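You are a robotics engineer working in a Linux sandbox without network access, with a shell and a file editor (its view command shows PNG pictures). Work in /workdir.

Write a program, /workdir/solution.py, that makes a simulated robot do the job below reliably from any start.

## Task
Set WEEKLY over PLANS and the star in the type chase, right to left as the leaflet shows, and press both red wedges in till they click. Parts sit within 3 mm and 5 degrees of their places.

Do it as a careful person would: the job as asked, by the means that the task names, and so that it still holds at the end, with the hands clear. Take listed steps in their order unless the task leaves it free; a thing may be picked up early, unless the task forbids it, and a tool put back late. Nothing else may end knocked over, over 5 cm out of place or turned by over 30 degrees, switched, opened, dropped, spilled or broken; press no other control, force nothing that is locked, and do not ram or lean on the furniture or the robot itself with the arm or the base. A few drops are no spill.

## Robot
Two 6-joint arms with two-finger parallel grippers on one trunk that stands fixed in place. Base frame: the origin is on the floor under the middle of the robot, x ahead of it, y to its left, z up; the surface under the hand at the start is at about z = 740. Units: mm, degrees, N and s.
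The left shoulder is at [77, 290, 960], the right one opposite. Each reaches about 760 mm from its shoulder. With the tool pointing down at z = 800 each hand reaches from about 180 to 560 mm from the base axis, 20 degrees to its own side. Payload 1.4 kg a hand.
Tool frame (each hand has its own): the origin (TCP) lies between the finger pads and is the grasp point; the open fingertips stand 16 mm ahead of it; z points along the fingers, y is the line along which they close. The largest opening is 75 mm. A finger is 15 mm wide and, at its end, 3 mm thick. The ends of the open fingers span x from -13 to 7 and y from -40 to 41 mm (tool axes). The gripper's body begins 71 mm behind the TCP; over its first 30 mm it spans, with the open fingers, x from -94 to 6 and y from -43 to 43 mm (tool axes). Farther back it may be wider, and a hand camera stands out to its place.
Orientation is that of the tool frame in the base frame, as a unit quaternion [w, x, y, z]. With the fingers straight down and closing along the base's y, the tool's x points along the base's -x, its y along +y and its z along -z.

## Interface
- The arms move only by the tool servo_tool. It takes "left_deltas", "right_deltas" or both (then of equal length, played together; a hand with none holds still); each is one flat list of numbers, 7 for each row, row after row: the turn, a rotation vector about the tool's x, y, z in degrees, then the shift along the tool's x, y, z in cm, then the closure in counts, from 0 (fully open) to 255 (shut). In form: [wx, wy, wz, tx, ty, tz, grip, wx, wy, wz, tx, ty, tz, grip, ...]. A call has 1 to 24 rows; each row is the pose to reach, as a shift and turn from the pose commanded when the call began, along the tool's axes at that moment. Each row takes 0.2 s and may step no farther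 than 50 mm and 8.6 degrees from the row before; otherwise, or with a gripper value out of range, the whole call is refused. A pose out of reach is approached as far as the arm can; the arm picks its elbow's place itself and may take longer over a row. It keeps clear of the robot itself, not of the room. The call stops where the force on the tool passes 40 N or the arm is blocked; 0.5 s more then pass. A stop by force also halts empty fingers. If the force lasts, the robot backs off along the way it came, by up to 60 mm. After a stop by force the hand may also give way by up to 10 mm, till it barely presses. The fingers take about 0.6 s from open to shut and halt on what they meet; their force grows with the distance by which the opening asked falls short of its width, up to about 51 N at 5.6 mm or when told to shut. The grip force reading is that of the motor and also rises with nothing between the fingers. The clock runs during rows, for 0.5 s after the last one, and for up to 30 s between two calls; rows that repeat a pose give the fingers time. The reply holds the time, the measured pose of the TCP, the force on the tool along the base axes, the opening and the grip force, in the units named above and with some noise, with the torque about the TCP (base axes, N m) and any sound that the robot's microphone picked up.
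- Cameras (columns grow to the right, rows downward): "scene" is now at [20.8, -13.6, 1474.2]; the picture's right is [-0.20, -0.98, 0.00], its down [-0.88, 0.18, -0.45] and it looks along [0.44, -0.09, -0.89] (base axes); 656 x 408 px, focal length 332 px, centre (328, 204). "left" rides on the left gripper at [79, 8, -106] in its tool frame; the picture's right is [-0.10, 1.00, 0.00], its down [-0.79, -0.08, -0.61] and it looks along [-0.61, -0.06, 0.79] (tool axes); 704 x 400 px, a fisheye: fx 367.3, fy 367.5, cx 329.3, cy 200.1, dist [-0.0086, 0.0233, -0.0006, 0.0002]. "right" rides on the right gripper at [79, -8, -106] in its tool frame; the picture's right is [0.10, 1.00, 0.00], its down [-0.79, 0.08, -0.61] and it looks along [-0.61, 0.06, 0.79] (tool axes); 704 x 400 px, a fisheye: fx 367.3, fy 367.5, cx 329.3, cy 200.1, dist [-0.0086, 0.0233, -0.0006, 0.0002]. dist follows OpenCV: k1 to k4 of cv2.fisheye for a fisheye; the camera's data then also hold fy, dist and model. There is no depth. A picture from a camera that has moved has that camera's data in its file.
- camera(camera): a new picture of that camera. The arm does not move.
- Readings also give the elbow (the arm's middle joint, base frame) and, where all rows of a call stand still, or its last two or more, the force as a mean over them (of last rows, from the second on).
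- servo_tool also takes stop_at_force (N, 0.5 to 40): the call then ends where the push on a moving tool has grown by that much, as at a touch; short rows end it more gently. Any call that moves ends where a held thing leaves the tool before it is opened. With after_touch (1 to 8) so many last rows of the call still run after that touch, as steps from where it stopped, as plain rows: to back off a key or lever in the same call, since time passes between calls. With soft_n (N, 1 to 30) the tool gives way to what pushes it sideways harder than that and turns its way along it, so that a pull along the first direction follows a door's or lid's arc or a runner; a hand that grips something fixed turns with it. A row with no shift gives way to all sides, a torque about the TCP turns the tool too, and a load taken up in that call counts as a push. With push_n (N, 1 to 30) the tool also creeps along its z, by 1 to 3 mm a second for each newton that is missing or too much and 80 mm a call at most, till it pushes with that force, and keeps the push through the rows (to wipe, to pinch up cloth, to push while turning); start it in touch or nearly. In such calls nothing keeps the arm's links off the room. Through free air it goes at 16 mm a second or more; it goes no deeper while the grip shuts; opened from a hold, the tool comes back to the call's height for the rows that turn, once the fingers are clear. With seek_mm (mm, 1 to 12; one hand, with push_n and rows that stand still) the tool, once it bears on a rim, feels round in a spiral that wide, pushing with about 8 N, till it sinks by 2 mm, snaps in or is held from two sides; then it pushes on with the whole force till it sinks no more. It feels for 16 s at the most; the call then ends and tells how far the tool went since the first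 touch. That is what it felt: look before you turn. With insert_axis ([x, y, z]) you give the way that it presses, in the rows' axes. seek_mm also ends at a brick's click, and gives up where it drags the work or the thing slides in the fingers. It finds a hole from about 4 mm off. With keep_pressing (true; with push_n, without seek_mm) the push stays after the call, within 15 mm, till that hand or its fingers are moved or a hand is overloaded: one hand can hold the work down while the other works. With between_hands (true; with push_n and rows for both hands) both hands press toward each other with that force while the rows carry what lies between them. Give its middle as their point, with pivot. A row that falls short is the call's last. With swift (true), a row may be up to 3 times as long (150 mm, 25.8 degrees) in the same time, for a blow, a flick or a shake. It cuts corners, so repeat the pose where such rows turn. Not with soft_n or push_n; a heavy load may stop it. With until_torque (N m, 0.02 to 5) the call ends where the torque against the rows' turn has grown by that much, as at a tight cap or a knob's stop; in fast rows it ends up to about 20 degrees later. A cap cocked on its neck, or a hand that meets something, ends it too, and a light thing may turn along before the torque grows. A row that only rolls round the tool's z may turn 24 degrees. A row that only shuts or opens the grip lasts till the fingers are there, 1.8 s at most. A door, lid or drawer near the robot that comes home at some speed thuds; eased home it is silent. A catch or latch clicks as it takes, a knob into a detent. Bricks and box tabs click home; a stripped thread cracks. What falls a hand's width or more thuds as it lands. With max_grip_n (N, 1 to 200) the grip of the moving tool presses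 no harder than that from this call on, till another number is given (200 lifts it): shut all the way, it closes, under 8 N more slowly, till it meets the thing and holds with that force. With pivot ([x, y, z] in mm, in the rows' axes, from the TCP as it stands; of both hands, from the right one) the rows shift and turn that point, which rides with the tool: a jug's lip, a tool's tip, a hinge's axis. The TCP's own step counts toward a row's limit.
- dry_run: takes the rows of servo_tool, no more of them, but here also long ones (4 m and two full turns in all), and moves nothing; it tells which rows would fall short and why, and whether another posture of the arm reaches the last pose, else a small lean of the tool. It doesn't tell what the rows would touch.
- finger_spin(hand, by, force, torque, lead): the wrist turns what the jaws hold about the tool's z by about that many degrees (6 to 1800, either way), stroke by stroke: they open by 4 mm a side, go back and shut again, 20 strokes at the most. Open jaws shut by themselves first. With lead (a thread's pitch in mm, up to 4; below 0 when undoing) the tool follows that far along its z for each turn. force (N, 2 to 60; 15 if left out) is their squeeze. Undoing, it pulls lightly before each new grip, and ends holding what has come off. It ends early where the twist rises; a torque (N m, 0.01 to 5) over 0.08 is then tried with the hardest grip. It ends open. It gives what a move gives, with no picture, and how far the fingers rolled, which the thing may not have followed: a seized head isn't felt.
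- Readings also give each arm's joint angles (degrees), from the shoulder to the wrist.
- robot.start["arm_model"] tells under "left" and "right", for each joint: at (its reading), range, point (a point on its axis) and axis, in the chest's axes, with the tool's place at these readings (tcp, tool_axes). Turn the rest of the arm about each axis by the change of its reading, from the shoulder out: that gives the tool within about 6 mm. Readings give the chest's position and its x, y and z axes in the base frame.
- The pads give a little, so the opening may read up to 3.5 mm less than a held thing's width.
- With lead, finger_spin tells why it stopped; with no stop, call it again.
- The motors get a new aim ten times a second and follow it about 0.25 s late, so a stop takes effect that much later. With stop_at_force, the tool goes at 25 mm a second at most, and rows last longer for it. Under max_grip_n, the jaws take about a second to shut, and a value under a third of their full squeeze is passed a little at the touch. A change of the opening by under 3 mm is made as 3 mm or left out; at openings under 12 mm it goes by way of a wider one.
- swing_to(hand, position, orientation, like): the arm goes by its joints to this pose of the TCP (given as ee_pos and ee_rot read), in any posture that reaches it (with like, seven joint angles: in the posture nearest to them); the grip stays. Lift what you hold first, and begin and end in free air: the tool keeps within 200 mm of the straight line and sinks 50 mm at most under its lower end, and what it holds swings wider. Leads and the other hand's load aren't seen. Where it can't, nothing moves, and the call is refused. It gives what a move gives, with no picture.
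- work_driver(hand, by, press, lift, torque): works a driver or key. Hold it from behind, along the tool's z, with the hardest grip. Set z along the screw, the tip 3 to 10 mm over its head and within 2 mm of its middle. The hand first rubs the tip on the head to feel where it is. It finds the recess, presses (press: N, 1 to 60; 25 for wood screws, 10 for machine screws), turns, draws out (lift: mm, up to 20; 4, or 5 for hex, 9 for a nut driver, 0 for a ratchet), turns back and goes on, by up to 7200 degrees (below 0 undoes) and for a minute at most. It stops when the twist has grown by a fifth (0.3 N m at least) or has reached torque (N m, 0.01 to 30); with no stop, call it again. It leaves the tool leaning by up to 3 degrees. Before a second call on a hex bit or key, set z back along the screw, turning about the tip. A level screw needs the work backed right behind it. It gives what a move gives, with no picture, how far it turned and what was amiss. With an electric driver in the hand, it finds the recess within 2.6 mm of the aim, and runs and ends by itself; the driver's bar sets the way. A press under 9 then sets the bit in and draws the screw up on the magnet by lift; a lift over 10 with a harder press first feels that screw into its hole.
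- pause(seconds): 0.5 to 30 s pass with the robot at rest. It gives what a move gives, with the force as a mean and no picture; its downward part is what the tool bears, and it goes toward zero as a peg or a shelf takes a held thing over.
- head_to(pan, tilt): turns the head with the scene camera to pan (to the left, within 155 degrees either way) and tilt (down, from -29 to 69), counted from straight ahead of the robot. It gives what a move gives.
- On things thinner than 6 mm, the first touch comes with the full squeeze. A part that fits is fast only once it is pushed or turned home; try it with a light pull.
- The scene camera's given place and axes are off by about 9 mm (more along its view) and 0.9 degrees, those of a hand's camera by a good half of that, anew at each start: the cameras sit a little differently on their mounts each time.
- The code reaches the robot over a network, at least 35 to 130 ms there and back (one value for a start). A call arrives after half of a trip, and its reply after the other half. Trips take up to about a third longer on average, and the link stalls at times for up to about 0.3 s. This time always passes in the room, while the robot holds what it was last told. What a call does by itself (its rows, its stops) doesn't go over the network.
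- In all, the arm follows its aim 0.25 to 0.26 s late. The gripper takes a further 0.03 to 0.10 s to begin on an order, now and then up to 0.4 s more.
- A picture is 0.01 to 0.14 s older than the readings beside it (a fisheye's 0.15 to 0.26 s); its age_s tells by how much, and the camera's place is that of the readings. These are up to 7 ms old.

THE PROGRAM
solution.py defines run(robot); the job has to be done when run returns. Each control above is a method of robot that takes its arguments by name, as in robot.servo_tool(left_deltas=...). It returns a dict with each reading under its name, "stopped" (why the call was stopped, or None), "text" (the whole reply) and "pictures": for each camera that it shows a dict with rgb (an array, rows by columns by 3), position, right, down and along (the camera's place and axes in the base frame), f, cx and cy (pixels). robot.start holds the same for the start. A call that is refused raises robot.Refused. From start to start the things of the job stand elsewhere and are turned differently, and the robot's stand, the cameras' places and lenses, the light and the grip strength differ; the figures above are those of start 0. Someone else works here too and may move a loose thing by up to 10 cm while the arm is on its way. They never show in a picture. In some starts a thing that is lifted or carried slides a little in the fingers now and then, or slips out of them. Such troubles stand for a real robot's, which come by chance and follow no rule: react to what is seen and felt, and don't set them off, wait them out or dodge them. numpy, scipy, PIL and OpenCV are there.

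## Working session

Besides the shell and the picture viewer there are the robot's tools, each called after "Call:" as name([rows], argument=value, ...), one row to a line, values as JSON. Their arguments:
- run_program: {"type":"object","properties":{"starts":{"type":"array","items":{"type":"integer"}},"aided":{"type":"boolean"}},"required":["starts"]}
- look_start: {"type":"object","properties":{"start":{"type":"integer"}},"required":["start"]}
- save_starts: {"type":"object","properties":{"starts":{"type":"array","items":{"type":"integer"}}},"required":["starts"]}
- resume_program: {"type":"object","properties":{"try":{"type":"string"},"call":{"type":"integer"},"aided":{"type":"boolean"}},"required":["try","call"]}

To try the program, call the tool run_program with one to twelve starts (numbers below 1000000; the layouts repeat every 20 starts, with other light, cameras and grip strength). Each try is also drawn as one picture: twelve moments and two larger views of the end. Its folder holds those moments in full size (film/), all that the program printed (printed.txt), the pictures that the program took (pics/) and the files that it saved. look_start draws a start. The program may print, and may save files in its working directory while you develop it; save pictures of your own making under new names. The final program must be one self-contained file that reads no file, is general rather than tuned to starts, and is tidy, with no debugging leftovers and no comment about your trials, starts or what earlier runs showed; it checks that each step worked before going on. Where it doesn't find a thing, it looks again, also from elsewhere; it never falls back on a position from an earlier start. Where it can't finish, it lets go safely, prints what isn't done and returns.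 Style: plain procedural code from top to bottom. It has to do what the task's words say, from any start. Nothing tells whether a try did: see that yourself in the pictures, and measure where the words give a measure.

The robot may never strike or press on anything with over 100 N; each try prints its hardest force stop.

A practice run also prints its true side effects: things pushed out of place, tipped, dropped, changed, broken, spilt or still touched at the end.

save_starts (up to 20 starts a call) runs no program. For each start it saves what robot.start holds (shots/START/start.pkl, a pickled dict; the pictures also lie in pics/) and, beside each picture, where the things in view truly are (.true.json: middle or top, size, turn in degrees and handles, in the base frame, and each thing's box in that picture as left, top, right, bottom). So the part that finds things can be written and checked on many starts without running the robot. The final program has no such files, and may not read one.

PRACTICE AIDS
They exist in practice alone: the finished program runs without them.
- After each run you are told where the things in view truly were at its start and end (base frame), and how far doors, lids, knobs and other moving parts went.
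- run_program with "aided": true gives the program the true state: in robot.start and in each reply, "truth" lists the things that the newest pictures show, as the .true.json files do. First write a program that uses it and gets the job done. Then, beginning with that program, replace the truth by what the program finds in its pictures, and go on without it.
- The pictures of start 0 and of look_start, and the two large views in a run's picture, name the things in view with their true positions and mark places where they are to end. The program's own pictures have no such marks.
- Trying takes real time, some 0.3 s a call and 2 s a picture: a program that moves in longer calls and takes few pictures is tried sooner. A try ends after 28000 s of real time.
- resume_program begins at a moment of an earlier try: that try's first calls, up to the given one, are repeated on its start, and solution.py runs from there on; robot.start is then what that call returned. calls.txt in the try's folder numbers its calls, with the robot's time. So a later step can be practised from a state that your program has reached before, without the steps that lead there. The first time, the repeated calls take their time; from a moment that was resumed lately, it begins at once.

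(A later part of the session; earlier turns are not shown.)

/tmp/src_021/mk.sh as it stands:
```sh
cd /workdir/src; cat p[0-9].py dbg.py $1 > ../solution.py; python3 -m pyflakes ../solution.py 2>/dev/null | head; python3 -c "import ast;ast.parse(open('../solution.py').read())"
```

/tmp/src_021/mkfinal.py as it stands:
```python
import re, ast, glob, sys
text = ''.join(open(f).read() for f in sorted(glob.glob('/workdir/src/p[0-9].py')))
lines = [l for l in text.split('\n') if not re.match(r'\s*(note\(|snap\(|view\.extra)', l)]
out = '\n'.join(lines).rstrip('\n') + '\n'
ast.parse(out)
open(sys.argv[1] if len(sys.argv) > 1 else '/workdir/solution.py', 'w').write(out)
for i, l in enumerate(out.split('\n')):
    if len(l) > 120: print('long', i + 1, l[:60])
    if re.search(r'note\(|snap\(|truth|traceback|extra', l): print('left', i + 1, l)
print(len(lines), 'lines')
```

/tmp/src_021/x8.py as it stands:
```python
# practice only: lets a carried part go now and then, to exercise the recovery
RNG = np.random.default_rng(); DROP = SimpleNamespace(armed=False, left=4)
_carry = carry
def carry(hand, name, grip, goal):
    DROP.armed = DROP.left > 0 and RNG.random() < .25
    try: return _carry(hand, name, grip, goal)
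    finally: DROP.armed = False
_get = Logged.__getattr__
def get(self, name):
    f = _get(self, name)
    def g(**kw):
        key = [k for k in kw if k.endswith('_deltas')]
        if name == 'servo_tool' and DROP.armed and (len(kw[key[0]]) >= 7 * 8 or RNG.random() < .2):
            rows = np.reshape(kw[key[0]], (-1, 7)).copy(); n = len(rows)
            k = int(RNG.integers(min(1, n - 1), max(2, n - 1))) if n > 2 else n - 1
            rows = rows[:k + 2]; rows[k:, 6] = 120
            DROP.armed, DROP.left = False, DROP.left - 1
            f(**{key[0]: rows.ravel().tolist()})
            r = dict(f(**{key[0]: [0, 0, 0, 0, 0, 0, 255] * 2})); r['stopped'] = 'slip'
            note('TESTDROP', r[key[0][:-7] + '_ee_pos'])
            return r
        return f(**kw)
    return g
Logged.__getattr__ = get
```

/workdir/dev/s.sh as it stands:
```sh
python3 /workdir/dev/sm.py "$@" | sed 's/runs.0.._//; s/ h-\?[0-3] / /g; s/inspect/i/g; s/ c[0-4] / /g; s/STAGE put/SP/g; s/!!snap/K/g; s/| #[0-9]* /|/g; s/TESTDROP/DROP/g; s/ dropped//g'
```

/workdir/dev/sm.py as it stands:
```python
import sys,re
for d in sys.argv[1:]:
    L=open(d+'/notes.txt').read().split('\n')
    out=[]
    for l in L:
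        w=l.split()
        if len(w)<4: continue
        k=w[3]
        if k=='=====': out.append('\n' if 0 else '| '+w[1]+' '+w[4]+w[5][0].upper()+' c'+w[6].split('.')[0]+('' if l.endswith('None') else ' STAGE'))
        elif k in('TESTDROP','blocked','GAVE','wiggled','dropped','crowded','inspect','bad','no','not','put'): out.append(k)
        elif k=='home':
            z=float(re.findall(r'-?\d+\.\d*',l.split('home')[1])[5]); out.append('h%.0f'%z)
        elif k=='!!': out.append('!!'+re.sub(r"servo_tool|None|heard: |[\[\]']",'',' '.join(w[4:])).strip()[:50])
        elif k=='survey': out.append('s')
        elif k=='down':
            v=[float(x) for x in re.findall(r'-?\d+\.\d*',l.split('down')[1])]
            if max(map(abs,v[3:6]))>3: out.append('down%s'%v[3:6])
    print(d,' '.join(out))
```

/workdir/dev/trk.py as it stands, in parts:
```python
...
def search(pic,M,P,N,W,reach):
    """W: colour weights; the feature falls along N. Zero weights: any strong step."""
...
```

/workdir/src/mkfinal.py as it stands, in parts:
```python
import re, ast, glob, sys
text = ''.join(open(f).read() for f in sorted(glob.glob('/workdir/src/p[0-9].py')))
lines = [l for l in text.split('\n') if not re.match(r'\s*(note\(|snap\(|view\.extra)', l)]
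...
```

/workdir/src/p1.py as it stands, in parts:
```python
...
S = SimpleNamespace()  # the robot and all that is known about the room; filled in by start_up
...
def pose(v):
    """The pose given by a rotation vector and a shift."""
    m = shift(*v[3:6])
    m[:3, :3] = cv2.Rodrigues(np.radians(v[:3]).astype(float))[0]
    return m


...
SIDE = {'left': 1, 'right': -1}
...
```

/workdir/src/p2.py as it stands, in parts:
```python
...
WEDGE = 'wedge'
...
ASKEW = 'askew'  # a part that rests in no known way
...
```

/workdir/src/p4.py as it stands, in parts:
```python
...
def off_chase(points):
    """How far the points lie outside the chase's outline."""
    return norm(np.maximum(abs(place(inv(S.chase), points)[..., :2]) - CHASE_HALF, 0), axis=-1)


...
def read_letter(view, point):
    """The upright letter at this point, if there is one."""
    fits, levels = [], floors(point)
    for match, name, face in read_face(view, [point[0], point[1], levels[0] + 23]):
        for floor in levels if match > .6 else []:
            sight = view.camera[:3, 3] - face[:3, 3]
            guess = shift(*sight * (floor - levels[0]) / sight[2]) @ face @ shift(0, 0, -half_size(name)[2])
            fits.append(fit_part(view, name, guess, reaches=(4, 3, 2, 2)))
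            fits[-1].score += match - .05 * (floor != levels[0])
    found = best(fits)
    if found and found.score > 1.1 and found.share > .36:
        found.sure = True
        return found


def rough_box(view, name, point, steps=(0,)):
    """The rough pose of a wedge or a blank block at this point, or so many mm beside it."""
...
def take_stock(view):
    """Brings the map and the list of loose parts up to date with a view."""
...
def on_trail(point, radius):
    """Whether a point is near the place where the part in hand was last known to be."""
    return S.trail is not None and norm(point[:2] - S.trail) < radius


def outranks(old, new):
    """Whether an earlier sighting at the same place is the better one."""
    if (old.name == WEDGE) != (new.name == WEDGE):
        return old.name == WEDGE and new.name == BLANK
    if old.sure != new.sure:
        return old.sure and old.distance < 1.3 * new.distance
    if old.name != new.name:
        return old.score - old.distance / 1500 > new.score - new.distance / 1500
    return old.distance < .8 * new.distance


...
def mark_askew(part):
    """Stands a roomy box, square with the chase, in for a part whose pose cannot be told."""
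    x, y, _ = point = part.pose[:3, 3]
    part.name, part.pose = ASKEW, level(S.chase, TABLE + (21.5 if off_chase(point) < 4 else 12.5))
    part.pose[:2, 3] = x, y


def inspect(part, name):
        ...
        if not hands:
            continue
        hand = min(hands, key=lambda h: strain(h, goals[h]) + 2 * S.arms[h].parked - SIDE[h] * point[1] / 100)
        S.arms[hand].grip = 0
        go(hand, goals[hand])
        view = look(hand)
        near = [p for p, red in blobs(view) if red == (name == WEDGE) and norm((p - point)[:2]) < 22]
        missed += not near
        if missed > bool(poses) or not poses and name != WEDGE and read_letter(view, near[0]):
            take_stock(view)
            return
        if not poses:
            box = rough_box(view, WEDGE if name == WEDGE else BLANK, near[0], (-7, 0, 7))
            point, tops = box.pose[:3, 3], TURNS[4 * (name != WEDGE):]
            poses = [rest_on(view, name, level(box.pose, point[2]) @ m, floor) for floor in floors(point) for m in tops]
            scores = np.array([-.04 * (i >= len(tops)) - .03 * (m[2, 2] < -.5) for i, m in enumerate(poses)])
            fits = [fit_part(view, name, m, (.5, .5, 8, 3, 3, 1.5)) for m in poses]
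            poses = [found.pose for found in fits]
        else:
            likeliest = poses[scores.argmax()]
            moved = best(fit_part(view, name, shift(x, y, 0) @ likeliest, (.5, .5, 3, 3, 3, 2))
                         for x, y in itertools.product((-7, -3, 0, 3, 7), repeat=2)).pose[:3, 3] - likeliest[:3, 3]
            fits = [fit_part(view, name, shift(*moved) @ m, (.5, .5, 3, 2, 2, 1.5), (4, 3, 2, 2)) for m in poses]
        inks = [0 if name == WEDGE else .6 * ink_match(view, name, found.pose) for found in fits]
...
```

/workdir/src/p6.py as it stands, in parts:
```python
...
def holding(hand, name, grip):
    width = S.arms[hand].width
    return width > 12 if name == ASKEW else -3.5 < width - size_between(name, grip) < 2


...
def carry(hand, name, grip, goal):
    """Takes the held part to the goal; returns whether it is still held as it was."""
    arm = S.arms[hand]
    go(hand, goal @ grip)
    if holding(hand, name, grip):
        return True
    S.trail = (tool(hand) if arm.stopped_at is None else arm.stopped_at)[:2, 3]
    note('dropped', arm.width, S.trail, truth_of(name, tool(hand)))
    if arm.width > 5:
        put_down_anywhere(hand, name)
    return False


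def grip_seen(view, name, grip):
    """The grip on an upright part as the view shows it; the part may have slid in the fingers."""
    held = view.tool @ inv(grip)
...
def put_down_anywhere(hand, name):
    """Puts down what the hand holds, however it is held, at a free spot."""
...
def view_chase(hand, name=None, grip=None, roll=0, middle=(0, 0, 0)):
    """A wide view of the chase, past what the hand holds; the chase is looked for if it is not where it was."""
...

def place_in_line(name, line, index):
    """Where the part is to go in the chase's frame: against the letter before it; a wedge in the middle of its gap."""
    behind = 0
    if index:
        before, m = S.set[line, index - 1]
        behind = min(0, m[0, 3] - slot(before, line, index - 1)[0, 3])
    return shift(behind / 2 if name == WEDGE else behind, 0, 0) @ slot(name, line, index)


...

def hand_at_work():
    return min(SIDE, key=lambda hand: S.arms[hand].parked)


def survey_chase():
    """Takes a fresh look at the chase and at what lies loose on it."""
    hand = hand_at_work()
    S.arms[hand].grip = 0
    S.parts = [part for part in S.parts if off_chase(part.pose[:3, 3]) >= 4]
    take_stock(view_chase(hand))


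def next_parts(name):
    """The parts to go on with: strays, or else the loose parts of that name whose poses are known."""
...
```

```bash
cd /workdir; cat > dev/sub.py <<'E'
def sub(f, a, b):
    t = open('/workdir/src/' + f).read()
    assert t.count(a) == 1, (f, t.count(a), a)
    open('/workdir/src/' + f, 'w').write(t.replace(a, b))
E
python3 - <<'E'
import sys,re,glob; sys.path.insert(0,'dev')
from sub import sub
for f in glob.glob('src/p[0-9].py'):
    t=re.sub(r'\n{4,}','\n\n\n',open(f).read()).rstrip('\n')+'\n\n\n'; open(f,'w').write(t)
sub('p4.py', '''        if missed > bool(poses) or not poses and name != WEDGE and read_letter(view, near[0]):
            take_stock(view)
            return
        if not poses:
''', '''        if not poses:
            if not near or name != WEDGE and read_letter(view, near[0]):
                take_stock(view)
                return
''')
sub('p4.py', '''        found.sure = True
        if scores.max() < .38 * len(sightings) and on_trail(point, 160):
            mark_askew(found)
        S.parts.append(found)
''', '''        found.sure, poor = True, scores.max() < .38 * len(sightings)
        if poor and on_trail(point, 160):
            mark_askew(found)
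        if not poor or missed < 2:
            S.parts.append(found)
''')
sub('p4.py', '''    if (old.name == WEDGE) != (new.name == WEDGE):
''', '''    if old.name == ASKEW:
        return not new.sure
    if (old.name == WEDGE) != (new.name == WEDGE):
''')
sub('p6.py', '''def hand_at_work():
    return min(SIDE, key=lambda hand: S.arms[hand].parked)


def survey_chase():
    """Takes a fresh look at the chase and at what lies loose on it."""
    hand = hand_at_work()
    S.arms[hand].grip = 0
    S.parts = [part for part in S.parts if off_chase(part.pose[:3, 3]) >= 4]
    take_stock(view_chase(hand))


''', '')
sub('p6.py', '''def place_in_line(''', '''def hand_at_work():
    return min(SIDE, key=lambda hand: S.arms[hand].parked)


def survey_chase():
    """Takes a fresh look at the chase and at what lies loose on it."""
    hand = hand_at_work()
    S.arms[hand].grip = 0
    take_stock(view_chase(hand))


def place_in_line(''')
sub('p6.py', '''    if arm.width > 5:
        put_down_anywhere(hand, name)
    return False
''', '''    if arm.width > 5:
        put_down_anywhere(hand, name)
    else:
        survey_chase()
    return False
''')
sub('p6.py', '''    put_down_anywhere(hand, name)
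    return False


def seen_in_place''', '''    put_down_anywhere(hand, name)
    survey_chase()
    return False


def seen_in_place''')
sub('p6.py', '''line, index)
    else:
        survey_chase()
''', '''line, index)
''')
sub('p6.py', "return width > 12 if name == ASKEW", "return width > 13 if name == ASKEW")
E
python3 - <<'E'
import re,glob
for f in sorted(glob.glob('/workdir/runs/0[12][0189]_*/notes.txt')):
    seq=[];out=[]
    for l in open(f):
        m=re.search(r'inspect (\S+) \S+ \[\((-?[\d.]+)',l)
        if m: seq.append((m[1],float(m[2])))
        elif seq and 'inspect' not in l:
            out.append(seq[0][0][0]+':'+'/'.join('%.2f'%s for _,s in seq)); seq=[]
    print(f.split('/')[-2],' '.join(out))
E
```

```text
010_start1 
010_start10 
011_start10 
018_start28 w:0.68 w:0.60/1.21
019_start41 w:0.52/1.15 w:0.61
019_start42 w:0.58/1.18 w:0.60/1.26
019_start43 
019_start44 w:0.61 w:0.54/1.03
019_start45 w:0.48/1.02 w:0.63
019_start49 w:0.70 w:0.60
019_start51 w:0.69 w:0.64
019_start52 w:0.74 w:0.67 w:0.70
019_start53 w:0.64 w:0.54/1.15 w:0.67
019_start54 w:0.69 w:0.57/1.29
019_start55 w:0.58/1.09 w:0.64/1.16 w:0.50/1.08
019_start56 w:0.69 w:0.66
021_start43 N:0.55/1.12/1.66 N:0.59/1.13/1.66 N:1.03/1.56/2.23 N:1.05/1.54/2.20 N:1.05/1.56/2.26 w:0.55/1.23 w:0.72 w:0.69 w:0.64 w:0.63 w:0.62 w:0.65 w:0.64 w:0.63 w:0.64 w:0.58/1.30 w:0.65 w:0.61 w:0.64 w:0.63 w:0.59/1.27 w:0.65 w:0.58/1.28
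021_start44 K:0.18/0.73/1.42 K:0.86/1.34/1.99 w:0.49/1.07 w:0.70
021_start57 E:0.87/1.78/2.67 E:0.50/1.53/1.87 E:0.95/1.90/2.51 w:0.59/1.28 w:0.56/1.23
021_start59 E:0.14/0.29/0.47
021_start62 L:0.79/1.58/2.14 w:0.51/1.12 w:0.60
021_start66 Y:0.74/1.09/1.70 Y:0.77/1.16/1.65 Y:1.06/1.83/2.43 w:0.74 w:0.46/1.12/1.75 w:0.53/1.25
```

```bash
cd /workdir; sed -i 's/scores.max() < .38 \* len/scores.max() < .36 * len/' src/p4.py; sed -e 's/k = int(RNG.integers(min(1, n - 1), max(2, n - 1))) if n > 2 else n - 1/k = int(RNG.integers(max(1, n - 8), n - 2)) if n > 4 else n - 1/' -e 's/left=4/left=5/' -e 's/RNG.random() < .25/RNG.random() < .35/' src/x8.py > src/x9.py; sh src/mk.sh x9.py; python3 src/mkfinal.py /tmp/final.py; cd dev; export OMP_NUM_THREADS=1; python3 t4.py 3,4,6,17,18
```

```text
1853 lines
3 W:l1 E:l2 E:r3 K:r8:l1 L:r6 Y:l12:r4 P:l10:l1 L:r8 A:r8:l1 N:l1 S:r8:l1 *:l1 w:l13 w:l3 | 2s max 0.3
4 W:l9:l2 E:r1 E:l9:r1 K:r1 L:r1 Y:l1 P:l2 L:r1 A:r1 N:l8 S:r2 *:l9:l1 w:l2 w:l2 | 2s max 0.3
6 W:l8:l1 E:l1 E:r9:l1 K:r2 L:r10:l2 Y:l12:l3 P:l1 L:r8:l1 A:r8:l1 N:l1 S:r3 *:l2 w:l4 w:l3 | 3s max 0.5
17 W:l11:r3 E:r10:r3 E:l10:r2 K:r2 L:r2 Y:l3 P:l10:r3 L:r11:r2 A:r11:r2 N:l12:r2 S:r1 *:l3 w:r2 w:l4 | 3s max 0.5
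18 W:l8:r1 E:r1 E:l4 K:r9:r1 L:r1 Y:l8:r1 P:l2 L:r3 A:r4 N:r3 S:r2 *:r2 w:r2 w:l11:r4 | 3s max 0.5
```

Call:
run_program(starts=[43,59,63,41,49,52], aided=true)

```text
start 43: the program ran to its end; ended at 1271 s after 617 calls; force stops 1, the hardest at 40 N; side effects: none; picture: runs/022_start43/film.png
truly, at the start (base frame, mm): type chase middle [278.0, 25.0, 750.0], turned 55.0 degrees; letter w type block middle [317.0, 431.0, 758.0], turned 62.0 degrees; letter e type block middle [382.0, -230.0, 758.0], turned 84.0 degrees; letter e type block middle [289.0, 227.0, 758.0], turned 116.0 degrees; letter k type block middle [289.0, -297.0, 758.0], turned 142.0 degrees; letter l type block middle [400.0, -179.0, 758.0], turned -19.0 degrees; letter y type block middle [453.0, 376.0, 758.0], turned -129.0 degrees; letter p type block middle [465.0, 309.0, 758.0], turned 71.0 degrees; letter l type block middle [224.0, -193.0, 758.0], turned 45.0 degrees; letter a type block middle [335.0, -278.0, 758.0], turned -139.0 degrees; letter n type block middle [417.0, 324.0, 758.0], turned -67.0 degrees; letter s type block middle [276.0, -173.0, 758.0], turned -177.0 degrees; star type block middle [337.0, 309.0, 758.0], turned 6.0 degrees; locking wedge middle [291.0, 345.0, 756.0], turned -131.0 degrees; locking wedge middle [270.0, 264.0, 756.0], turned -86.0 degrees; first type tray middle [344.0, 340.0, 745.0], turned -86.0 degrees
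truly, at the end (base frame, mm): type chase middle [305.0, 25.0, 750.0], turned 55.0 degrees; letter w type block middle [319.0, 89.0, 762.0], turned 55.0 degrees; letter e type block middle [305.0, 69.0, 762.0], turned 55.0 degrees; letter e type block middle [294.0, 53.0, 762.0], turned 55.0 degrees; letter k type block middle [281.0, 36.0, 762.0], turned 55.0 degrees; letter l type block middle [269.0, 19.0, 762.0], turned 55.0 degrees; letter y type block middle [257.0, 3.0, 762.0], turned 54.0 degrees; letter p type block middle [364.0, 62.0, 762.0], turned 55.0 degrees; letter l type block middle [352.0, 47.0, 762.0], turned 55.0 degrees; letter a type block middle [340.0, 30.0, 762.0], turned 55.0 degrees; letter n type block middle [326.0, 10.0, 762.0], turned 55.0 degrees; letter s type block middle [314.0, -7.0, 762.0], turned 54.0 degrees; star type block middle [302.0, -25.0, 762.0], turned 54.0 degrees; locking wedge middle [288.0, -44.0, 761.0], turned -125.0 degrees; locking wedge middle [246.0, -14.0, 761.0], turned 55.0 degrees; letter t type block middle [262.0, 407.0, 758.0], turned -91.0 degrees
Both lines are set and locked.

start 59: the program ran to its end; ended at 1346 s after 689 calls; force stops 0; side effects: none; picture: runs/022_start59/film.png
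truly, at the start (base frame, mm): type chase middle [414.0, 33.0, 750.0], turned 7.0 degrees; letter w type block middle [514.0, 347.0, 758.0], turned 118.0 degrees; letter e type block middle [536.0, -193.0, 758.0], turned 172.0 degrees; letter e type block middle [524.0, 290.0, 758.0], turned -140.0 degrees; letter k type block middle [521.0, -387.0, 752.0], turned 93.0 degrees; letter l type block middle [324.0, -156.0, 758.0], turned -5.0 degrees; letter y type block middle [441.0, 257.0, 758.0], turned -1.0 degrees; letter p type block middle [385.0, 193.0, 758.0], turned 118.0 degrees; letter l type block middle [400.0, -195.0, 758.0], turned 43.0 degrees; letter a type block middle [459.0, -321.0, 758.0], turned 133.0 degrees; letter n type block middle [572.0, 278.0, 758.0], turned 11.0 degrees; letter s type block middle [379.0, -115.0, 758.0], turned 25.0 degrees; star type block middle [510.0, 190.0, 758.0], turned -177.0 degrees; locking wedge middle [407.0, 327.0, 756.0], turned 93.0 degrees; locking wedge middle [380.0, 266.0, 756.0], turned 176.0 degrees; letter m type block middle [449.0, -156.0, 758.0], turned -93.0 degrees
truly, at the end (base frame, mm): type chase middle [414.0, 33.0, 750.0], turned 7.0 degrees; letter w type block middle [471.0, 66.0, 762.0], turned 7.0 degrees; letter e type block middle [447.0, 63.0, 762.0], turned 7.0 degrees; letter e type block middle [427.0, 61.0, 762.0], turned 7.0 degrees; letter k type block middle [406.0, 58.0, 762.0], turned 7.0 degrees; letter l type block middle [386.0, 56.0, 762.0], turned 7.0 degrees; letter y type block middle [366.0, 53.0, 762.0], turned 7.0 degrees; letter p type block middle [482.0, 15.0, 762.0], turned 7.0 degrees; letter l type block middle [462.0, 13.0, 762.0], turned 7.0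 degrees; letter a type block middle [442.0, 10.0, 762.0], turned 7.0 degrees; letter n type block middle [418.0, 7.0, 762.0], turned 7.0 degrees; letter s type block middle [397.0, 5.0, 762.0], turned 7.0 degrees; star type block middle [375.0, 2.0, 762.0], turned 7.0 degrees; locking wedge middle [346.0, 51.0, 761.0], turned -173.0 degrees; locking wedge middle [352.0, -1.0, 761.0], turned -173.0 degrees; letter t type block middle [382.0, 374.0, 758.0], turned -95.0 degrees
Both lines are set and locked.

start 63: the program ran to its end; ended at 1574 s after 741 calls; force stops 0; side effects: none; picture: runs/022_start63/film.png
truly, at the start (base frame, mm): type chase middle [278.0, 25.0, 750.0], turned 55.0 degrees; letter w type block middle [317.0, 431.0, 758.0], turned 62.0 degrees; letter e type block middle [382.0, -230.0, 758.0], turned 84.0 degrees; letter e type block middle [289.0, 227.0, 758.0], turned 116.0 degrees; letter k type block middle [289.0, -297.0, 758.0], turned 142.0 degrees; letter l type block middle [400.0, -179.0, 758.0], turned -19.0 degrees; letter y type block middle [453.0, 376.0, 758.0], turned -129.0 degrees; letter p type block middle [465.0, 309.0, 758.0], turned 71.0 degrees; letter l type block middle [224.0, -193.0, 758.0], turned 45.0 degrees; letter a type block middle [335.0, -278.0, 758.0], turned -139.0 degrees; letter n type block middle [417.0, 324.0, 758.0], turned -67.0 degrees; letter s type block middle [276.0, -173.0, 758.0], turned -177.0 degrees; star type block middle [337.0, 309.0, 758.0], turned 6.0 degrees; locking wedge middle [291.0, 345.0, 756.0], turned -131.0 degrees; locking wedge middle [270.0, 264.0, 756.0], turned -86.0 degrees; first type tray middle [344.0, 340.0, 745.0], turned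 -86.0 degrees
truly, at the end (base frame, mm): type chase middle [307.0, 25.0, 750.0], turned 55.0 degrees; letter w type block middle [320.0, 89.0, 762.0], turned 56.0 degrees; letter e type block middle [305.0, 69.0, 762.0], turned 56.0 degrees; letter e type block middle [425.0, 254.0, 758.0], turned -89.0 degrees; letter k type block middle [289.0, -297.0, 758.0], turned 142.0 degrees; letter l type block middle [400.0, -179.0, 758.0], turned -19.0 degrees; letter y type block middle [453.0, 376.0, 758.0], turned -129.0 degrees; letter p type block middle [465.0, 309.0, 758.0], turned 71.0 degrees; letter l type block middle [224.0, -193.0, 758.0], turned 45.0 degrees; letter a type block middle [335.0, -278.0, 758.0], turned -139.0 degrees; letter n type block middle [417.0, 324.0, 758.0], turned -67.0 degrees; letter s type block middle [276.0, -173.0, 758.0], turned -177.0 degrees; star type block middle [337.0, 309.0, 758.0], turned 6.0 degrees; locking wedge middle [291.0, 345.0, 756.0], turned -131.0 degrees; locking wedge middle [270.0, 264.0, 756.0], turned -86.0 degrees; letter t type block middle [261.0, 407.0, 758.0], turned -91.0 degrees
Stopped: the E of WEEKLY could not be set.
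Not done: the E of WEEKLY is not seen in its place.
Not done: the K of WEEKLY is not seen in its place.
Not done: the L of WEEKLY is not seen in its place.
Not done: the Y of WEEKLY is not seen in its place.
Not done: the P of PLANS* is not seen in its place.
Not done: the L of PLANS* is not seen in its place.
Not done: the A of PLANS* is not seen in its place.
Not done: the N of PLANS* is not seen in its place.
Not done: the S of PLANS* is not seen in its place.
Not done: the * of PLANS* is not seen in its place.
Not done: the wedge of WEEKLY is not seen in its place.
Not done: the wedge of PLANS* is not seen in its place.
Not done: 0 of the 2 wedges are locked.

start 41: the program ran to its end; ended at 1270 s after 632 calls; force stops 0; side effects: none; picture: runs/022_start41/film.png
truly, at the start (base frame, mm): type chase middle [389.0, -29.0, 750.0], turned -55.0 degrees; letter w type block middle [331.0, 335.0, 758.0], turned -27.0 degrees; letter e type block middle [445.0, -384.0, 758.0], turned 150.0 degrees; letter e type block middle [434.0, 385.0, 758.0], turned 119.0 degrees; letter k type block middle [310.0, -370.0, 758.0], turned -78.0 degrees; letter l type block middle [237.0, -214.0, 758.0], turned 97.0 degrees; letter y type block middle [333.0, 174.0, 758.0], turned 97.0 degrees; letter p type block middle [398.0, 340.0, 758.0], turned 21.0 degrees; letter l type block middle [309.0, -317.0, 758.0], turned 8.0 degrees; letter a type block middle [354.0, -344.0, 758.0], turned 121.0 degrees; letter n type block middle [357.0, 245.0, 758.0], turned -25.0 degrees; letter s type block middle [393.0, -275.0, 758.0], turned 40.0 degrees; star type block middle [353.0, 383.0, 758.0], turned -36.0 degrees; locking wedge middle [266.0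, 233.0, 756.0], turned 163.0 degrees; locking wedge middle [221.0, 206.0, 756.0], turned 141.0 degrees; letter r type block middle [267.0, -367.0, 758.0], turned -86.0 degrees
truly, at the end (base frame, mm): type chase middle [388.0, -30.0, 750.0], turned -56.0 degrees; letter w type block middle [444.0, -65.0, 762.0], turned -56.0 degrees; letter e type block middle [419.0, -29.0, 762.0], turned -56.0 degrees; letter e type block middle [430.0, -45.0, 762.0], turned -56.0 degrees; letter k type block middle [407.0, -11.0, 762.0], turned -56.0 degrees; letter l type block middle [393.0, -82.0, 762.0], turned -55.0 degrees; letter y type block middle [384.0, 22.0, 762.0], turned -56.0 degrees; letter p type block middle [404.0, -98.0, 762.0], turned -55.0 degrees; letter l type block middle [396.0, 6.0, 762.0], turned -56.0 degrees; letter a type block middle [381.0, -64.0, 762.0], turned -55.0 degrees; letter n type block middle [367.0, -45.0, 762.0], turned -55.0 degrees; letter s type block middle [355.0, -28.0, 762.0], turned -55.0 degrees; star type block middle [343.0, -9.0, 762.0], turned -55.0 degrees; locking wedge middle [330.0, 10.0, 761.0], turned 124.0 degrees; locking wedge middle [372.0, 39.0, 761.0], turned 124.0 degrees; letter r type block middle [267.0, -367.0, 758.0], turned -86.0 degrees
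Both lines are set and locked.

start 49: the program ran to its end; ended at 895 s after 391 calls; force stops 0; side effects: none; picture: runs/022_start49/film.png
truly, at the start (base frame, mm): type chase middle [393.0, -19.0, 750.0], turned -34.0 degrees; letter w type block middle [448.0, 207.0, 758.0], turned -155.0 degrees; letter e type block middle [527.0, -359.0, 758.0], turned 46.0 degrees; letter e type block middle [470.0, 273.0, 758.0], turned -165.0 degrees; letter k type block middle [354.0, -311.0, 758.0], turned 152.0 degrees; letter l type block middle [395.0, -269.0, 758.0], turned 77.0 degrees; letter y type block middle [517.0, 382.0, 758.0], turned 113.0 degrees; letter p type block middle [338.0, 301.0, 758.0], turned 59.0 degrees; letter l type block middle [308.0, -341.0, 758.0], turned 0.0 degrees; letter a type block middle [389.0, -420.0, 758.0], turned -171.0 degrees; letter n type block middle [495.0, 321.0, 758.0], turned -139.0 degrees; letter s type block middle [451.0, -394.0, 758.0], turned -3.0 degrees; star type block middle [554.0, 251.0, 758.0], turned -145.0 degrees; locking wedge middle [295.0, 205.0, 750.0], turned 14.0 degrees; locking wedge middle [403.0, 198.0, 756.0], turned -39.0 degrees; letter r type block middle [348.0, -399.0, 758.0], turned -92.0 degrees
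truly, at the end (base frame, mm): type chase middle [392.0, -20.0, 750.0], turned -35.0 degrees; letter w type block middle [457.0, -33.0, 762.0], turned -35.0 degrees; letter e type block middle [437.0, -18.0, 762.0], turned -35.0 degrees; letter e type block middle [420.0, -7.0, 762.0], turned -35.0 degrees; letter k type block middle [390.0, -252.0, 758.0], turned 91.0 degrees; letter l type block middle [393.0, -273.0, 758.0], turned 91.0 degrees; letter y type block middle [517.0, 382.0, 758.0], turned 113.0 degrees; letter p type block middle [338.0, 301.0, 758.0], turned 59.0 degrees; letter l type block middle [308.0, -341.0, 758.0], turned 0.0 degrees; letter a type block middle [389.0, -420.0, 758.0], turned -171.0 degrees; letter n type block middle [495.0, 321.0, 758.0], turned -139.0 degrees; letter s type block middle [451.0, -394.0, 758.0], turned -3.0 degrees; star type block middle [554.0, 251.0, 758.0], turned -145.0 degrees; locking wedge middle [295.0, 205.0, 750.0], turned 14.0 degrees; locking wedge middle [403.0, 198.0, 756.0], turned -39.0 degrees; letter r type block middle [348.0, -399.0, 758.0], turned -92.0 degrees
Stopped: the K is not to be found.
Not done: the K of WEEKLY is not seen in its place.
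Not done: the L of WEEKLY is not seen in its place.
Not done: the Y of WEEKLY is not seen in its place.
Not done: the P of PLANS* is not seen in its place.
Not done: the L of PLANS* is not seen in its place.
Not done: the A of PLANS* is not seen in its place.
Not done: the N of PLANS* is not seen in its place.
Not done: the S of PLANS* is not seen in its place.
Not done: the * of PLANS* is not seen in its place.
Not done: the wedge of WEEKLY is not seen in its place.
Not done: the wedge of PLANS* is not seen in its place.
Not done: 0 of the 2 wedges are locked.

start 52: the program ran to its end; ended at 1296 s after 670 calls; force stops 0; side effects: none; picture: runs/022_start52/film.png
truly, at the start (base frame, mm): type chase middle [402.0, -83.0, 750.0], turned -173.0 degrees; letter w type block middle [429.0, 266.0, 758.0], turned 58.0 degrees; letter e type block middle [498.0, -373.0, 758.0], turned 32.0 degrees; letter e type block middle [509.0, 250.0, 758.0], turned -1.0 degrees; letter k type block middle [481.0, -308.0, 758.0], turned -118.0 degrees; letter l type block middle [329.0, -236.0, 758.0], turned 58.0 degrees; letter y type block middle [375.0, 139.0, 758.0], turned -147.0 degrees; letter p type block middle [364.0, 184.0, 758.0], turned 7.0 degrees; letter l type block middle [274.0, -281.0, 758.0], turned 153.0 degrees; letter a type block middle [401.0, -391.0, 758.0], turned -155.0 degrees; letter n type block middle [266.0, 239.0, 758.0], turned -2.0 degrees; letter s type block middle [280.0, -217.0, 758.0], turned -65.0 degrees; star type block middle [426.0, 191.0, 758.0], turned 145.0 degrees; locking wedge middle [269.0, 302.0, 756.0], turned -129.0 degrees; locking wedge middle [298.0, 150.0, 756.0], turned -116.0 degrees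; letter m type block middle [374.0, -249.0, 758.0], turned -90.0 degrees
truly, at the end (base frame, mm): type chase middle [402.0, -83.0, 750.0], turned -173.0 degrees; letter w type block middle [345.0, -116.0, 762.0], turned -173.0 degrees; letter e type block middle [389.0, -110.0, 762.0], turned -173.0 degrees; letter e type block middle [369.0, -113.0, 762.0], turned -173.0 degrees; letter k type block middle [409.0, -108.0, 762.0], turned -173.0 degrees; letter l type block middle [354.0, -62.0, 762.0], turned -173.0 degrees; letter y type block middle [450.0, -103.0, 762.0], turned -173.0 degrees; letter p type block middle [335.0, -65.0, 762.0], turned -173.0 degrees; letter l type block middle [430.0, -105.0, 762.0], turned -173.0 degrees; letter a type block middle [374.0, -60.0, 762.0], turned -173.0 degrees; letter n type block middle [398.0, -58.0, 762.0], turned 7.0 degrees; letter s type block middle [419.0, -54.0, 762.0], turned -173.0 degrees; star type block middle [441.0, -52.0, 762.0], turned -173.0 degrees; locking wedge middle [464.0, -49.0, 761.0], turned -173.0 degrees; locking wedge middle [470.0, -101.0, 761.0], turned -173.0 degrees; letter r type block middle [300.0, -395.0, 758.0], turned -84.0 degrees
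Both lines are set and locked.
```

```bash
cd /workdir; sh dev/s.sh runs/022_start* | cut -c1-1500; grep -h "slide chase\|drag" runs/022_start43/notes.txt runs/022_start63/notes.txt | cut -c1-150
```

```text
start41 s s s s s s s |WL |ER DROP |EL s s s |ER |KR DROP s s s s s i i i |KA cright put s s s s i i i |KR c33 SP i i i |KR c11 STAGE DROP s |KR DROP s |KR |LR |YR |PL |LR c9 SP |LR |AR DROP s s s s s i i i |AL c14 STAGE down[-4.9, 1.8, -0.6] s s s s s i i i |AR c15 SP |AR |NL |SR |*L i |wedgeL c5 K i |wedgeL K
start43 s s s s s s s s s s s s s s s |WL |ER s s s |EL |KR c7 STAGE DROP s |KR |LR |YL |PL DROP |PA cleft put s s s s s i i i |PL c13 SP |PL |LL c11 s |LR c9 SP |LL |AR c8 STAGE DROP s |AR |NL not s |NL |SL c9 DROP |SA cleft not s |SR c7 not |SL DROP |SL |*L i |wedgeL !!"left hand out of reach, approached as far as the  !!"left hand out of reach, approached as far as the  !!stopped in row 1 (left hand): the force on the too !!stops so far: 1, the hardest at 40 N !!stops so far: 1, the hardest at 40 N !!stops so far: 1, the hardest at 40 N !!swing_to  stops so far: 1, the hardest at 40 N !!stops so far: 1, the hardest at 40 N !!stops so far: 1, the hardest at 40 N i |wedgeL !!stops so far: 1, the hardest at 40 N !!stops so far: 1, the hardest at 40 N !!stops so far: 1, the hardest at 40 N !!stops so far: 1, the hardest at 40 N !!stops so far: 1, the hardest at 40 N !!stops so far: 1, the hardest at 40 N !!stops so far: 1, the hardest at 40 N !!stops so far: 1, the hardest at 40 N !!stops so far: 1, the hardest at 40 N !!stops so far: 1, the hardest at 40 N !!stops so far: 1, the hardest at 40 N !!stops so far: 1, the hardest at 40 N !!stops so far: 1, the hardest at 40 N !!stops so far: 1, the hardest at 40 N !!stops so far: 1, the hardest at 40 N K, stops so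 far: 1, the hardest at 40 N !!stops so far: 1, the hardest at 40 N !!"left hand out of reach, approached as far as the  !!stops so far: 1, the hardest at 40 N !!stops so far: 1, the hardest at 40 N !!stops so far: 1, the
start49 s s s s s s |WL c8 STAGE DROP |WR DROP s |WR |ER |EL c8 STAGE DROP s |ER |KR DROP s s s s s s s s s s s s s s s s s s s s s s s s |KA cright not s s s s s s s s s s s s s s s s s s s s s s s s s s s s s s s s s s s s s s s s s s s GAVE
start52 s s s s s s s s s s s s |WL c8 STAGE DROP s s s s s s i i i |WL c12 SP |WR DROP s |WR |ER c8 STAGE DROP |EL c9 STAGE DROP s s s s i i i |ER c13 SP put |ER c8 SP |ER DROP s |ER i i i |ER c13 SP |ER |KR |LR |YR |PL c7 SP |PL |LR c8 SP |LR |AR |NL |SR c6 |*L i |wedgeL c9 SP i |wedgeR K i i |wedgeR K
start59 s s s s s s s s |WL |ER c8 SP |EL |EL c8 SP |EL |KR DROP s s s s i i i |KR c29 STAGE DROP s s s s s i i i |KR c16 SP |KR DROP s |KR |LR |YL |PL c8 STAGE DROP s s s s i i i |PL c16 SP |PL DROP |PA cleft put s s s s s i i i |PR c13 STAGE crowded |PR c14 SP |PR |LR |AR c9 SP |AR |NL |SR |*L c8 SP |*L |wedgeA cleft not i |wedgeL K i i |wedgeL K
start63 s s s s s s s s |WL |EL DROP |ER s s s s s s s s s s s s s s i i i |EL c17 STAGE down[12.3, -0.2, -15.7] s s s s i i i |ER c19 STAGE down[13.2, -0.6, -15.0] s s s s i i i |EL c20 STAGE down[10.9, -0.7, -15.9] s s s s i i i |ER c23 STAGE down[12.2, -0.7, -15.4] s s s s i i i |EL c25 STAGE down[12.2, 0.3, -16.1] s s s s i i i |ER c27 STAGE down[12.7, 0.3, -14.0] s s s s i i i |EL c29 STAGE down[11.5, -0.5, -15.9] s s s s i i i |ER c31 STAGE down[13.1, 0.2, -15.8] s s s s i i i |EL c33 STAGE down[10.6, 0.0, -15.4] s s s s i i i |ER c35 STAGE down[10.0, 3.3, -14.5] s s s s i i i |EL c38 STAGE down[5.7, 0.6, -6.8] s s s s i i i |EL c42 STAGE down[5.8, 1.2, -7.2] s s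 s s i i i |EL c46 STAGE down[5.6, 0.7, -6.6] s s s s i i i |EL c51 STAGE down[5.8, 1.5, -7.1] s s s s i i i |EL c56 STAGE DROP s s s s s s i i i |EL c19 STAGE crowded |EL c29 SP i i i |EL c12 SP GAVE
 242.5 #98 p35 slide chase [27.8  0.7  0. ] inf
 257.5 #106 p36 drag 0.00 [-4.   2.5  0.9 -1.5 -2.4  0.8] [-8.8, 0.8, 1.7]
 259.4 #107 p36 drag 1.50 [-3.9  2.5  0.8 -2.3 -2.8  1. ] [-8.5, -1.7, 1.1]
 261.2 #108 p36 drag 3.00 [-3.9  2.4  0.9 -2.9 -3.   1. ] [-10.3, -1.1, -1.1]
 263.1 #109 p36 drag 4.50 [-3.   1.9  1.  -7.1 -7.9  0.8] [-10.4, 1.2, -1.0]
 264.9 #110 p36 drag 6.00 [ -1.9   1.2   0.7 -10.9 -13.1   0.4] [-9.2, -1.2, -8.8]
 266.8 #111 p36 drag 7.50 [ -1.7   0.9   0.7 -12.2 -14.    0.4] [-8.2, -1.2, -2.6]
 268.6 #112 p36 drag 9.00 [  0.1  -0.   -0.1 -17.5 -22.5   0.2] [-7.9, -0.5, -3.2]
 280.4 #118 p37 slide chase [0.1 0.7 0. ] 1.55
 168.9 #72 p28 slide chase [26.9 -0.3 -0. ] inf
 182.7 #79 p29 drag 0.00 [-3.9  2.7  0.3 -1.1 -1.1  0.3] [-8.4, 2.7, 1.5]
 184.5 #80 p29 drag 1.50 [-4.   2.4  0.4 -1.8 -1.9  0.5] [-9.3, -0.9, 1.0]
 186.4 #81 p29 drag 3.00 [-4.   2.3  0.4 -2.6 -2.   0.6] [-8.8, -0.3, 0.5]
 188.2 #82 p29 drag 4.50 [-3.3  2.   0.7 -4.9 -4.9  0.6] [-9.4, 1.4, -1.0]
 190.0 #83 p29 drag 6.00 [ -2.5   1.2   0.5  -8.5 -10.3   0.3] [-9.4, 0.3, -1.8]
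 191.8 #84 p29 drag 7.50 [ -1.    0.3   0.2 -13.1 -17.1   0. ] [-8.2, 0.1, -2.2]
 193.7 #85 p29 drag 9.00 [  0.5  -0.4  -0.6 -18.3 -25.1  -0.3] [-8.1, 0.4, -4.0]
 205.2 #91 p30 slide chase [-1.9  0.7  0. ] 1.43
```

```bash
cd /workdir; grep -v "survey\|!! " runs/022_start63/notes.txt | sed -n '22,100p' | cut -c1-190
```

```text
 228.1 #103 p32 over [-0.2 -0.   0.3  0.2  0.1 -1. ]
 229.9 #104 p32 dip [-8.1 -0.4 -0.2 -6.2  1.9  5. ] [0.5, 1.3, 2.8]
 233.3 #105 p32 home [ 0.3 -0.4  0.  -5.7  1.3 -1.4] 6.46 [-4.0, 2.4, 5.0]
 235.6 #106 p32 slide [ 0.2 -0.7  0.1  1.9  1.1 -0.8] [-6.3, -3.3, 0.1]
 240.7 #110 p33 chase 0.89 146.70 [-0.  -0.   0.3  0.4  0.5 -0.1]
 240.7 #110 p33 RESULT W 0.66 [ 0.3 -0.4  0.2  0.  -0.4  0. ] 0.66 [ 0.4 -0.5  0.2  0.1 -0.4 -0. ] T[[ 1.  -0.7  0.   0.5] tilt 0]
 240.7 #110 p33 ===== E  left 0.95 [  0.5   0.1 115.4 285.4 228.4 752.1] lean 0.45 None
 247.7 #113 p34 sight 0.60 [ 0.2  1.   0.   0.3 -1.   8.2] T[[ 0.5 -3.1 -1.6 -2.3] tilt 0]
 251.3 #115 p34 down [ 0.2  0.1 -0.4  0.2 -0.6  0.9]
 252.7 #116 p34 grip 23.20 [ 0.2  0.1 -0.4  0.4 -0.4  0.9]
 254.2 #119 p34 TESTDROP [297.2, 53.6, 819.4]
 261.1 #121 p34 dropped 0.00 [302.6  65.8] T[[   0.1  -14.  -105.    67.2] tilt 90]
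 265.3 #123 p35 chase 0.76 291.33 [-0.2 -0.1 -0.   0.2 -1.  -0.9]
 265.3 #123 p35 ===== E  right 0.95 [  -0.3   -0.    84.2  382.  -230.1  757.5] lean 0.28 None
 278.8 #128 p36 sight 0.62 [ 0.9 -0.  -0.   0.5  1.8  0.7] T[[-0.2 -0.3 -1.8 -0.2] tilt 0]
 283.6 #131 p36 down [ 0.2  0.  -0.1 -0.7  0.2 -0.5]
 285.0 #132 p36 grip 23.20 [ 0.3  0.1 -0.1 -0.3  0.1 -0.6]
 290.4 #135 p37 inhand 0.55 [-0.1 -2.4  0.1  0.8 -0.1  0.1] 0.57 [-0.  -2.3  0.1  1.1 -0.  -0.4] T[[-0.6  1.3 -2.4  0.2] tilt 1]
 290.4 #135 p37 chase 0.78 139.61 [ 0.1 -0.   0.1 -0.   1.9 -0.1]
 295.4 #138 p37 over [-0.1 -0.4 -0.1 -1.   0.3 -2.4]
 297.2 #139 p37 dip [-8.9 -0.3  0.3 -5.9 -0.3  8.2] [1.0, 3.2, 6.2]
 300.6 #140 p37 home [ 0.  -0.2  0.3 -6.4  0.9  0.4] 7.81 [3.2, 5.3, 2.9]
 302.8 #141 p37 slide [-0.3 -0.6  0.2  1.9 -1.3  0.7] [-8.2, -11.4, 2.0]
 307.9 #145 p38 chase 0.81 132.95 [-0.1  0.  -0.1 -0.4 -2.1  1.4]
 307.9 #145 p38 RESULT E 0.60 [ 0.8 -0.5 -0.3 -0.1  0.5  0.5] 0.63 [ 2.6 -1.   0.2 -0.7  0.7  1.6] T[[ 1.  -1.3  0.8  0.5] tilt 0]
 440.8 #198 p53 inspect E left [(1.23, [-1, 0, 0], -30, 0.39), (1.23, [1, 0, 0], -30, 0.39), (1.15, [-1, 0, 0], -30, 0.39), (1.15, [1, 0, 0], -30, 0.39)]
 446.4 #201 p54 inspect E left [(1.56, [1, 0, 0], -30, -0.21), (1.56, [-1, 0, 0], -30, -0.21), (1.49, [-1, 0, 0], -30, -0.21), (1.49, [1, 0, 0], -30, -0.21)]
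 451.0 #203 p55 inspect E left [(2.79, [1, 0, 0], -30, 0.39), (2.79, [-1, 0, 0], -30, 0.39), (2.69, [1, 0, 0], -30, 0.39), (2.69, [-1, 0, 0], -30, 0.39)]
 451.0 #203 p55 ===== E  left 17.27 [109.9 -30.3 109.9 206.6 115.  752.4] lean 35.01 [  7.9  -7.9  89.8 344.  248.  759. ]
 457.0 #206 p56 sight 0.80 [-0.2 -0.3  0.1  1.2 -0.3 -0.5] T[[52.7 -3.5 -0.   3.1] tilt 90]
 464.9 #211 p56 down [ -0.7   2.3  -0.5  12.3  -0.2 -15.7]
 492.9 #225 p61 inspect E left [(1.19, [1, 0, 0], -30, 0.38), (1.18, [-1, 0, 0], -30, 0.37), (1.12, [1, 0, 0], -30, 0.39), (1.12, [-1, 0, 0], -30, 0.39)]
 498.6 #228 p62 inspect E left [(1.49, [1, 0, 0], -30, -0.21), (1.48, [-1, 0, 0], -30, -0.21), (1.44, [1, 0, 0], -30, -0.21), (1.44, [-1, 0, 0], -30, -0.21)]
 503.3 #230 p63 inspect E left [(2.76, [1, 0, 0], -30, 0.39), (2.74, [-1, 0, 0], -30, 0.39), (2.7, [1, 0, 0], -30, 0.39), (2.7, [-1, 0, 0], -30, 0.39)]
 503.3 #230 p63 ===== E  right 19.41 [110.  -30.2 109.9 206.6 114.9 752.2] lean 35.02 [ -10.5   -6.  -119.6  344.   248.   759. ]
 521.5 #236 p64 sight 0.77 [ 0.1 -0.  -0.  -1.5  2.3  1.5] T[[52.5 -0.7 -2.8  1.1] tilt 90]
 535.4 #246 p64 down [  0.4   1.1   0.2  13.2  -0.6 -15. ]
 582.5 #265 p69 inspect E left [(1.2, [1, 0, 0], -30, 0.39), (1.2, [-1, 0, 0], -30, 0.39), (1.09, [-1, 0, 0], -30, 0.37), (1.09, [1, 0, 0], -30, 0.36)]
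 587.3 #267 p70 inspect E left [(1.54, [-1, 0, 0], -30, -0.21), (1.54, [1, 0, 0], -30, -0.21), (1.45, [-1, 0, 0], -30, -0.21), (1.45, [1, 0, 0], -30, -0.21)]
 592.0 #269 p71 inspect E left [(2.76, [1, 0, 0], -30, 0.38), (2.76, [-1, 0, 0], -30, 0.38), (2.66, [-1, 0, 0], -30, 0.39), (2.66, [1, 0, 0], -30, 0.39)]
 592.0 #269 p71 ===== E  left 20.78 [109.8 -30.5 109.7 206.9 115.  751.9] lean 35.02 [  7.9  -7.9  89.8 344.  248.  759. ]
 597.8 #272 p72 sight 0.76 [-0.1 -0.5  0.   0.4  0.3 -0.8] T[[52.7 -2.3 -0.5  3.2] tilt 90]
 611.8 #282 p72 down [ -0.1   0.3  -0.2  10.9  -0.7 -15.9]
 640.7 #296 p77 inspect E left [(1.19, [1, 0, 0], -31, 0.39), (1.18, [-1, 0, 0], -31, 0.39), (1.13, [-1, 0, 0], -30, 0.39), (1.13, [1, 0, 0], -30, 0.39)]
 646.4 #299 p78 inspect E left [(1.53, [1, 0, 0], -31, -0.21), (1.52, [-1, 0, 0], -31, -0.21), (1.48, [-1, 0, 0], -30, -0.21), (1.48, [1, 0, 0], -30, -0.21)]
 651.0 #301 p79 inspect E left [(2.76, [1, 0, 0], -31, 0.38), (2.75, [-1, 0, 0], -31, 0.38), (2.7, [1, 0, 0], -30, 0.38), (2.7, [-1, 0, 0], -30, 0.38)]
 651.0 #301 p79 ===== E  right 23.08 [109.8 -30.4 109.8 206.8 115.1 752.3] lean 35.02 [ -7.9  -7.9 -89.8 348.  248.  759. ]
 669.3 #307 p80 sight 0.80 [ 0.4 -0.1 -0.1 -1.9  2.8  0.5] T[[52.5 -0.4 -2.9  2. ] tilt 90]
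 677.1 #312 p80 down [  0.4   0.9   0.3  12.2  -0.7 -15.4]
 724.2 #331 p85 inspect E left [(1.23, [-1, 0, 0], -30, 0.39), (1.23, [1, 0, 0], -30, 0.39), (1.18, [-1, 0, 0], -31, 0.39), (1.17, [1, 0, 0], -31, 0.39)]
 729.9 #334 p86 inspect E left [(1.58, [1, 0, 0], -30, -0.21), (1.58, [-1, 0, 0], -30, -0.21), (1.55, [-1, 0, 0], -31, -0.21), (1.55, [1, 0, 0], -31, -0.21)]
 734.4 #336 p87 inspect E left [(2.85, [1, 0, 0], -30, 0.38), (2.85, [-1, 0, 0], -30, 0.38), (2.79, [-1, 0, 0], -31, 0.38), (2.78, [1, 0, 0], -31, 0.38)]
 734.4 #336 p87 ===== E  left 25.29 [110.  -30.3 109.9 206.5 114.8 752.2] lean 35.03 [  7.9  -7.9  89.8 348.  248.  759. ]
 739.3 #338 p88 sight 0.82 [-0.  -0.1 -0.1  0.1 -0.1 -0.5] T[[52.7 -2.3 -0.5  3.1] tilt 90]
 753.3 #348 p88 down [ -0.4   1.9  -0.5  12.2   0.3 -16.1]
 781.5 #362 p93 inspect E left [(1.18, [1, 0, 0], -30, 0.39), (1.18, [-1, 0, 0], -30, 0.39), (1.12, [-1, 0, 0], -30, 0.39), (1.12, [1, 0, 0], -30, 0.39)]
 787.1 #365 p94 inspect E left [(1.54, [1, 0, 0], -30, -0.21), (1.54, [-1, 0, 0], -30, -0.21), (1.5, [1, 0, 0], -30, -0.21), (1.5, [-1, 0, 0], -30, -0.21)]
 791.8 #367 p95 inspect E left [(2.8, [1, 0, 0], -30, 0.39), (2.79, [-1, 0, 0], -30, 0.39), (2.74, [1, 0, 0], -30, 0.39), (2.74, [-1, 0, 0], -30, 0.39)]
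 791.8 #367 p95 ===== E  right 27.27 [109.8 -30.4 109.8 206.7 115.1 752.3] lean 35.02 [ -7.9  -7.9 -89.8 348.  248.  759. ]
 810.2 #373 p96 sight 0.81 [ 0.5 -0.  -0.  -1.7  2.6 -0.1] T[[52.4 -0.6 -2.8  2.7] tilt 90]
 824.1 #383 p96 down [  0.1   0.7  -0.2  12.7   0.3 -14. ]
 871.4 #402 p101 inspect E left [(1.2, [-1, 0, 0], -30, 0.39), (1.2, [1, 0, 0], -30, 0.39), (1.16, [-1, 0, 0], -30, 0.39), (1.16, [1, 0, 0], -30, 0.39)]
 877.0 #405 p102 inspect E left [(1.5, [-1, 0, 0], -30, -0.21), (1.5, [1, 0, 0], -30, -0.21), (1.49, [-1, 0, 0], -30, -0.21), (1.49, [1, 0, 0], -30, -0.21)]
 881.7 #407 p103 inspect E left [(2.74, [1, 0, 0], -30, 0.39), (2.74, [-1, 0, 0], -30, 0.39), (2.72, [-1, 0, 0], -30, 0.39), (2.72, [1, 0, 0], -30, 0.39)]
 881.7 #407 p103 ===== E  left 29.25 [110.  -30.2 110.  207.  115.4 752.5] lean 35.01 [  7.9  -7.9  89.8 348.  248.  759. ]
 887.5 #410 p104 sight 0.83 [-0.4 -0.3 -0.   0.4  0.3 -0.7] T[[52.8 -2.8 -0.2  3.2] tilt 90]
 895.5 #415 p104 down [ -0.7   1.6  -0.3  11.5  -0.5 -15.9]
 923.7 #429 p109 inspect E left [(1.21, [1, 0, 0], -30, 0.39), (1.21, [-1, 0, 0], -30, 0.39), (1.15, [-1, 0, 0], -30, 0.39), (1.15, [1, 0, 0], -30, 0.39)]
 929.4 #432 p110 inspect E left [(1.55, [1, 0, 0], -30, -0.21), (1.55, [-1, 0, 0], -30, -0.21), (1.51, [-1, 0, 0], -30, -0.21), (1.51, [1, 0, 0], -30, -0.21)]
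 934.0 #434 p111 inspect E left [(2.81, [1, 0, 0], -30, 0.39), (2.8, [-1, 0, 0], -30, 0.39), (2.76, [-1, 0, 0], -30, 0.39), (2.76, [1, 0, 0], -30, 0.39)]
 934.0 #434 p111 ===== E  right 31.00 [109.7 -30.5 109.7 206.8 115.1 751.9] lean 35.01 [ -7.9  -7.9 -89.8 348.  248.  759. ]
 952.5 #440 p112 sight 0.78 [ 0.2 -0.   0.  -1.3  2.6  0.1] T[[52.7 -0.6 -2.8  2.3] tilt 90]
 966.5 #450 p112 down [  1.3   1.3   0.3  13.1   0.2 -15.8]
1013.4 #469 p117 inspect E left [(1.2, [1, 0, 0], -30, 0.39), (1.2, [-1, 0, 0], -30, 0.39), (1.11, [-1, 0, 0], -30, 0.39), (1.11, [1, 0, 0], -30, 0.38)]
1018.2 #471 p118 inspect E left [(2.06, [1, 0, 0], -30, 0.34), (2.03, [-1, 0, 0], -30, 0.31), (1.91, [1, 0, 0], -30, 0.33), (1.88, [-1, 0, 0], -30, 0.31)]
1022.8 #473 p119 inspect E left [(3.29, [1, 0, 0], -30, 0.39), (3.26, [-1, 0, 0], -30, 0.38), (3.11, [1, 0, 0], -30, 0.39), (3.09, [-1, 0, 0], -30, 0.39)]
1022.8 #473 p119 ===== E  left 33.07 [109.9 -30.3 109.9 206.9 115.4 752.3] lean 35.02 [  7.9  -7.9  89.8 348.  248.  759. ]
1029.1 #476 p120 sight 0.78 [-0.3 -0.4 -0.1 -0.6 -0.  -0.6] T[[52.9 -1.7  0.1  3.1] tilt 90]
1040.8 #484 p120 down [ -0.1   0.   -0.5  10.6   0.  -15.4]
```

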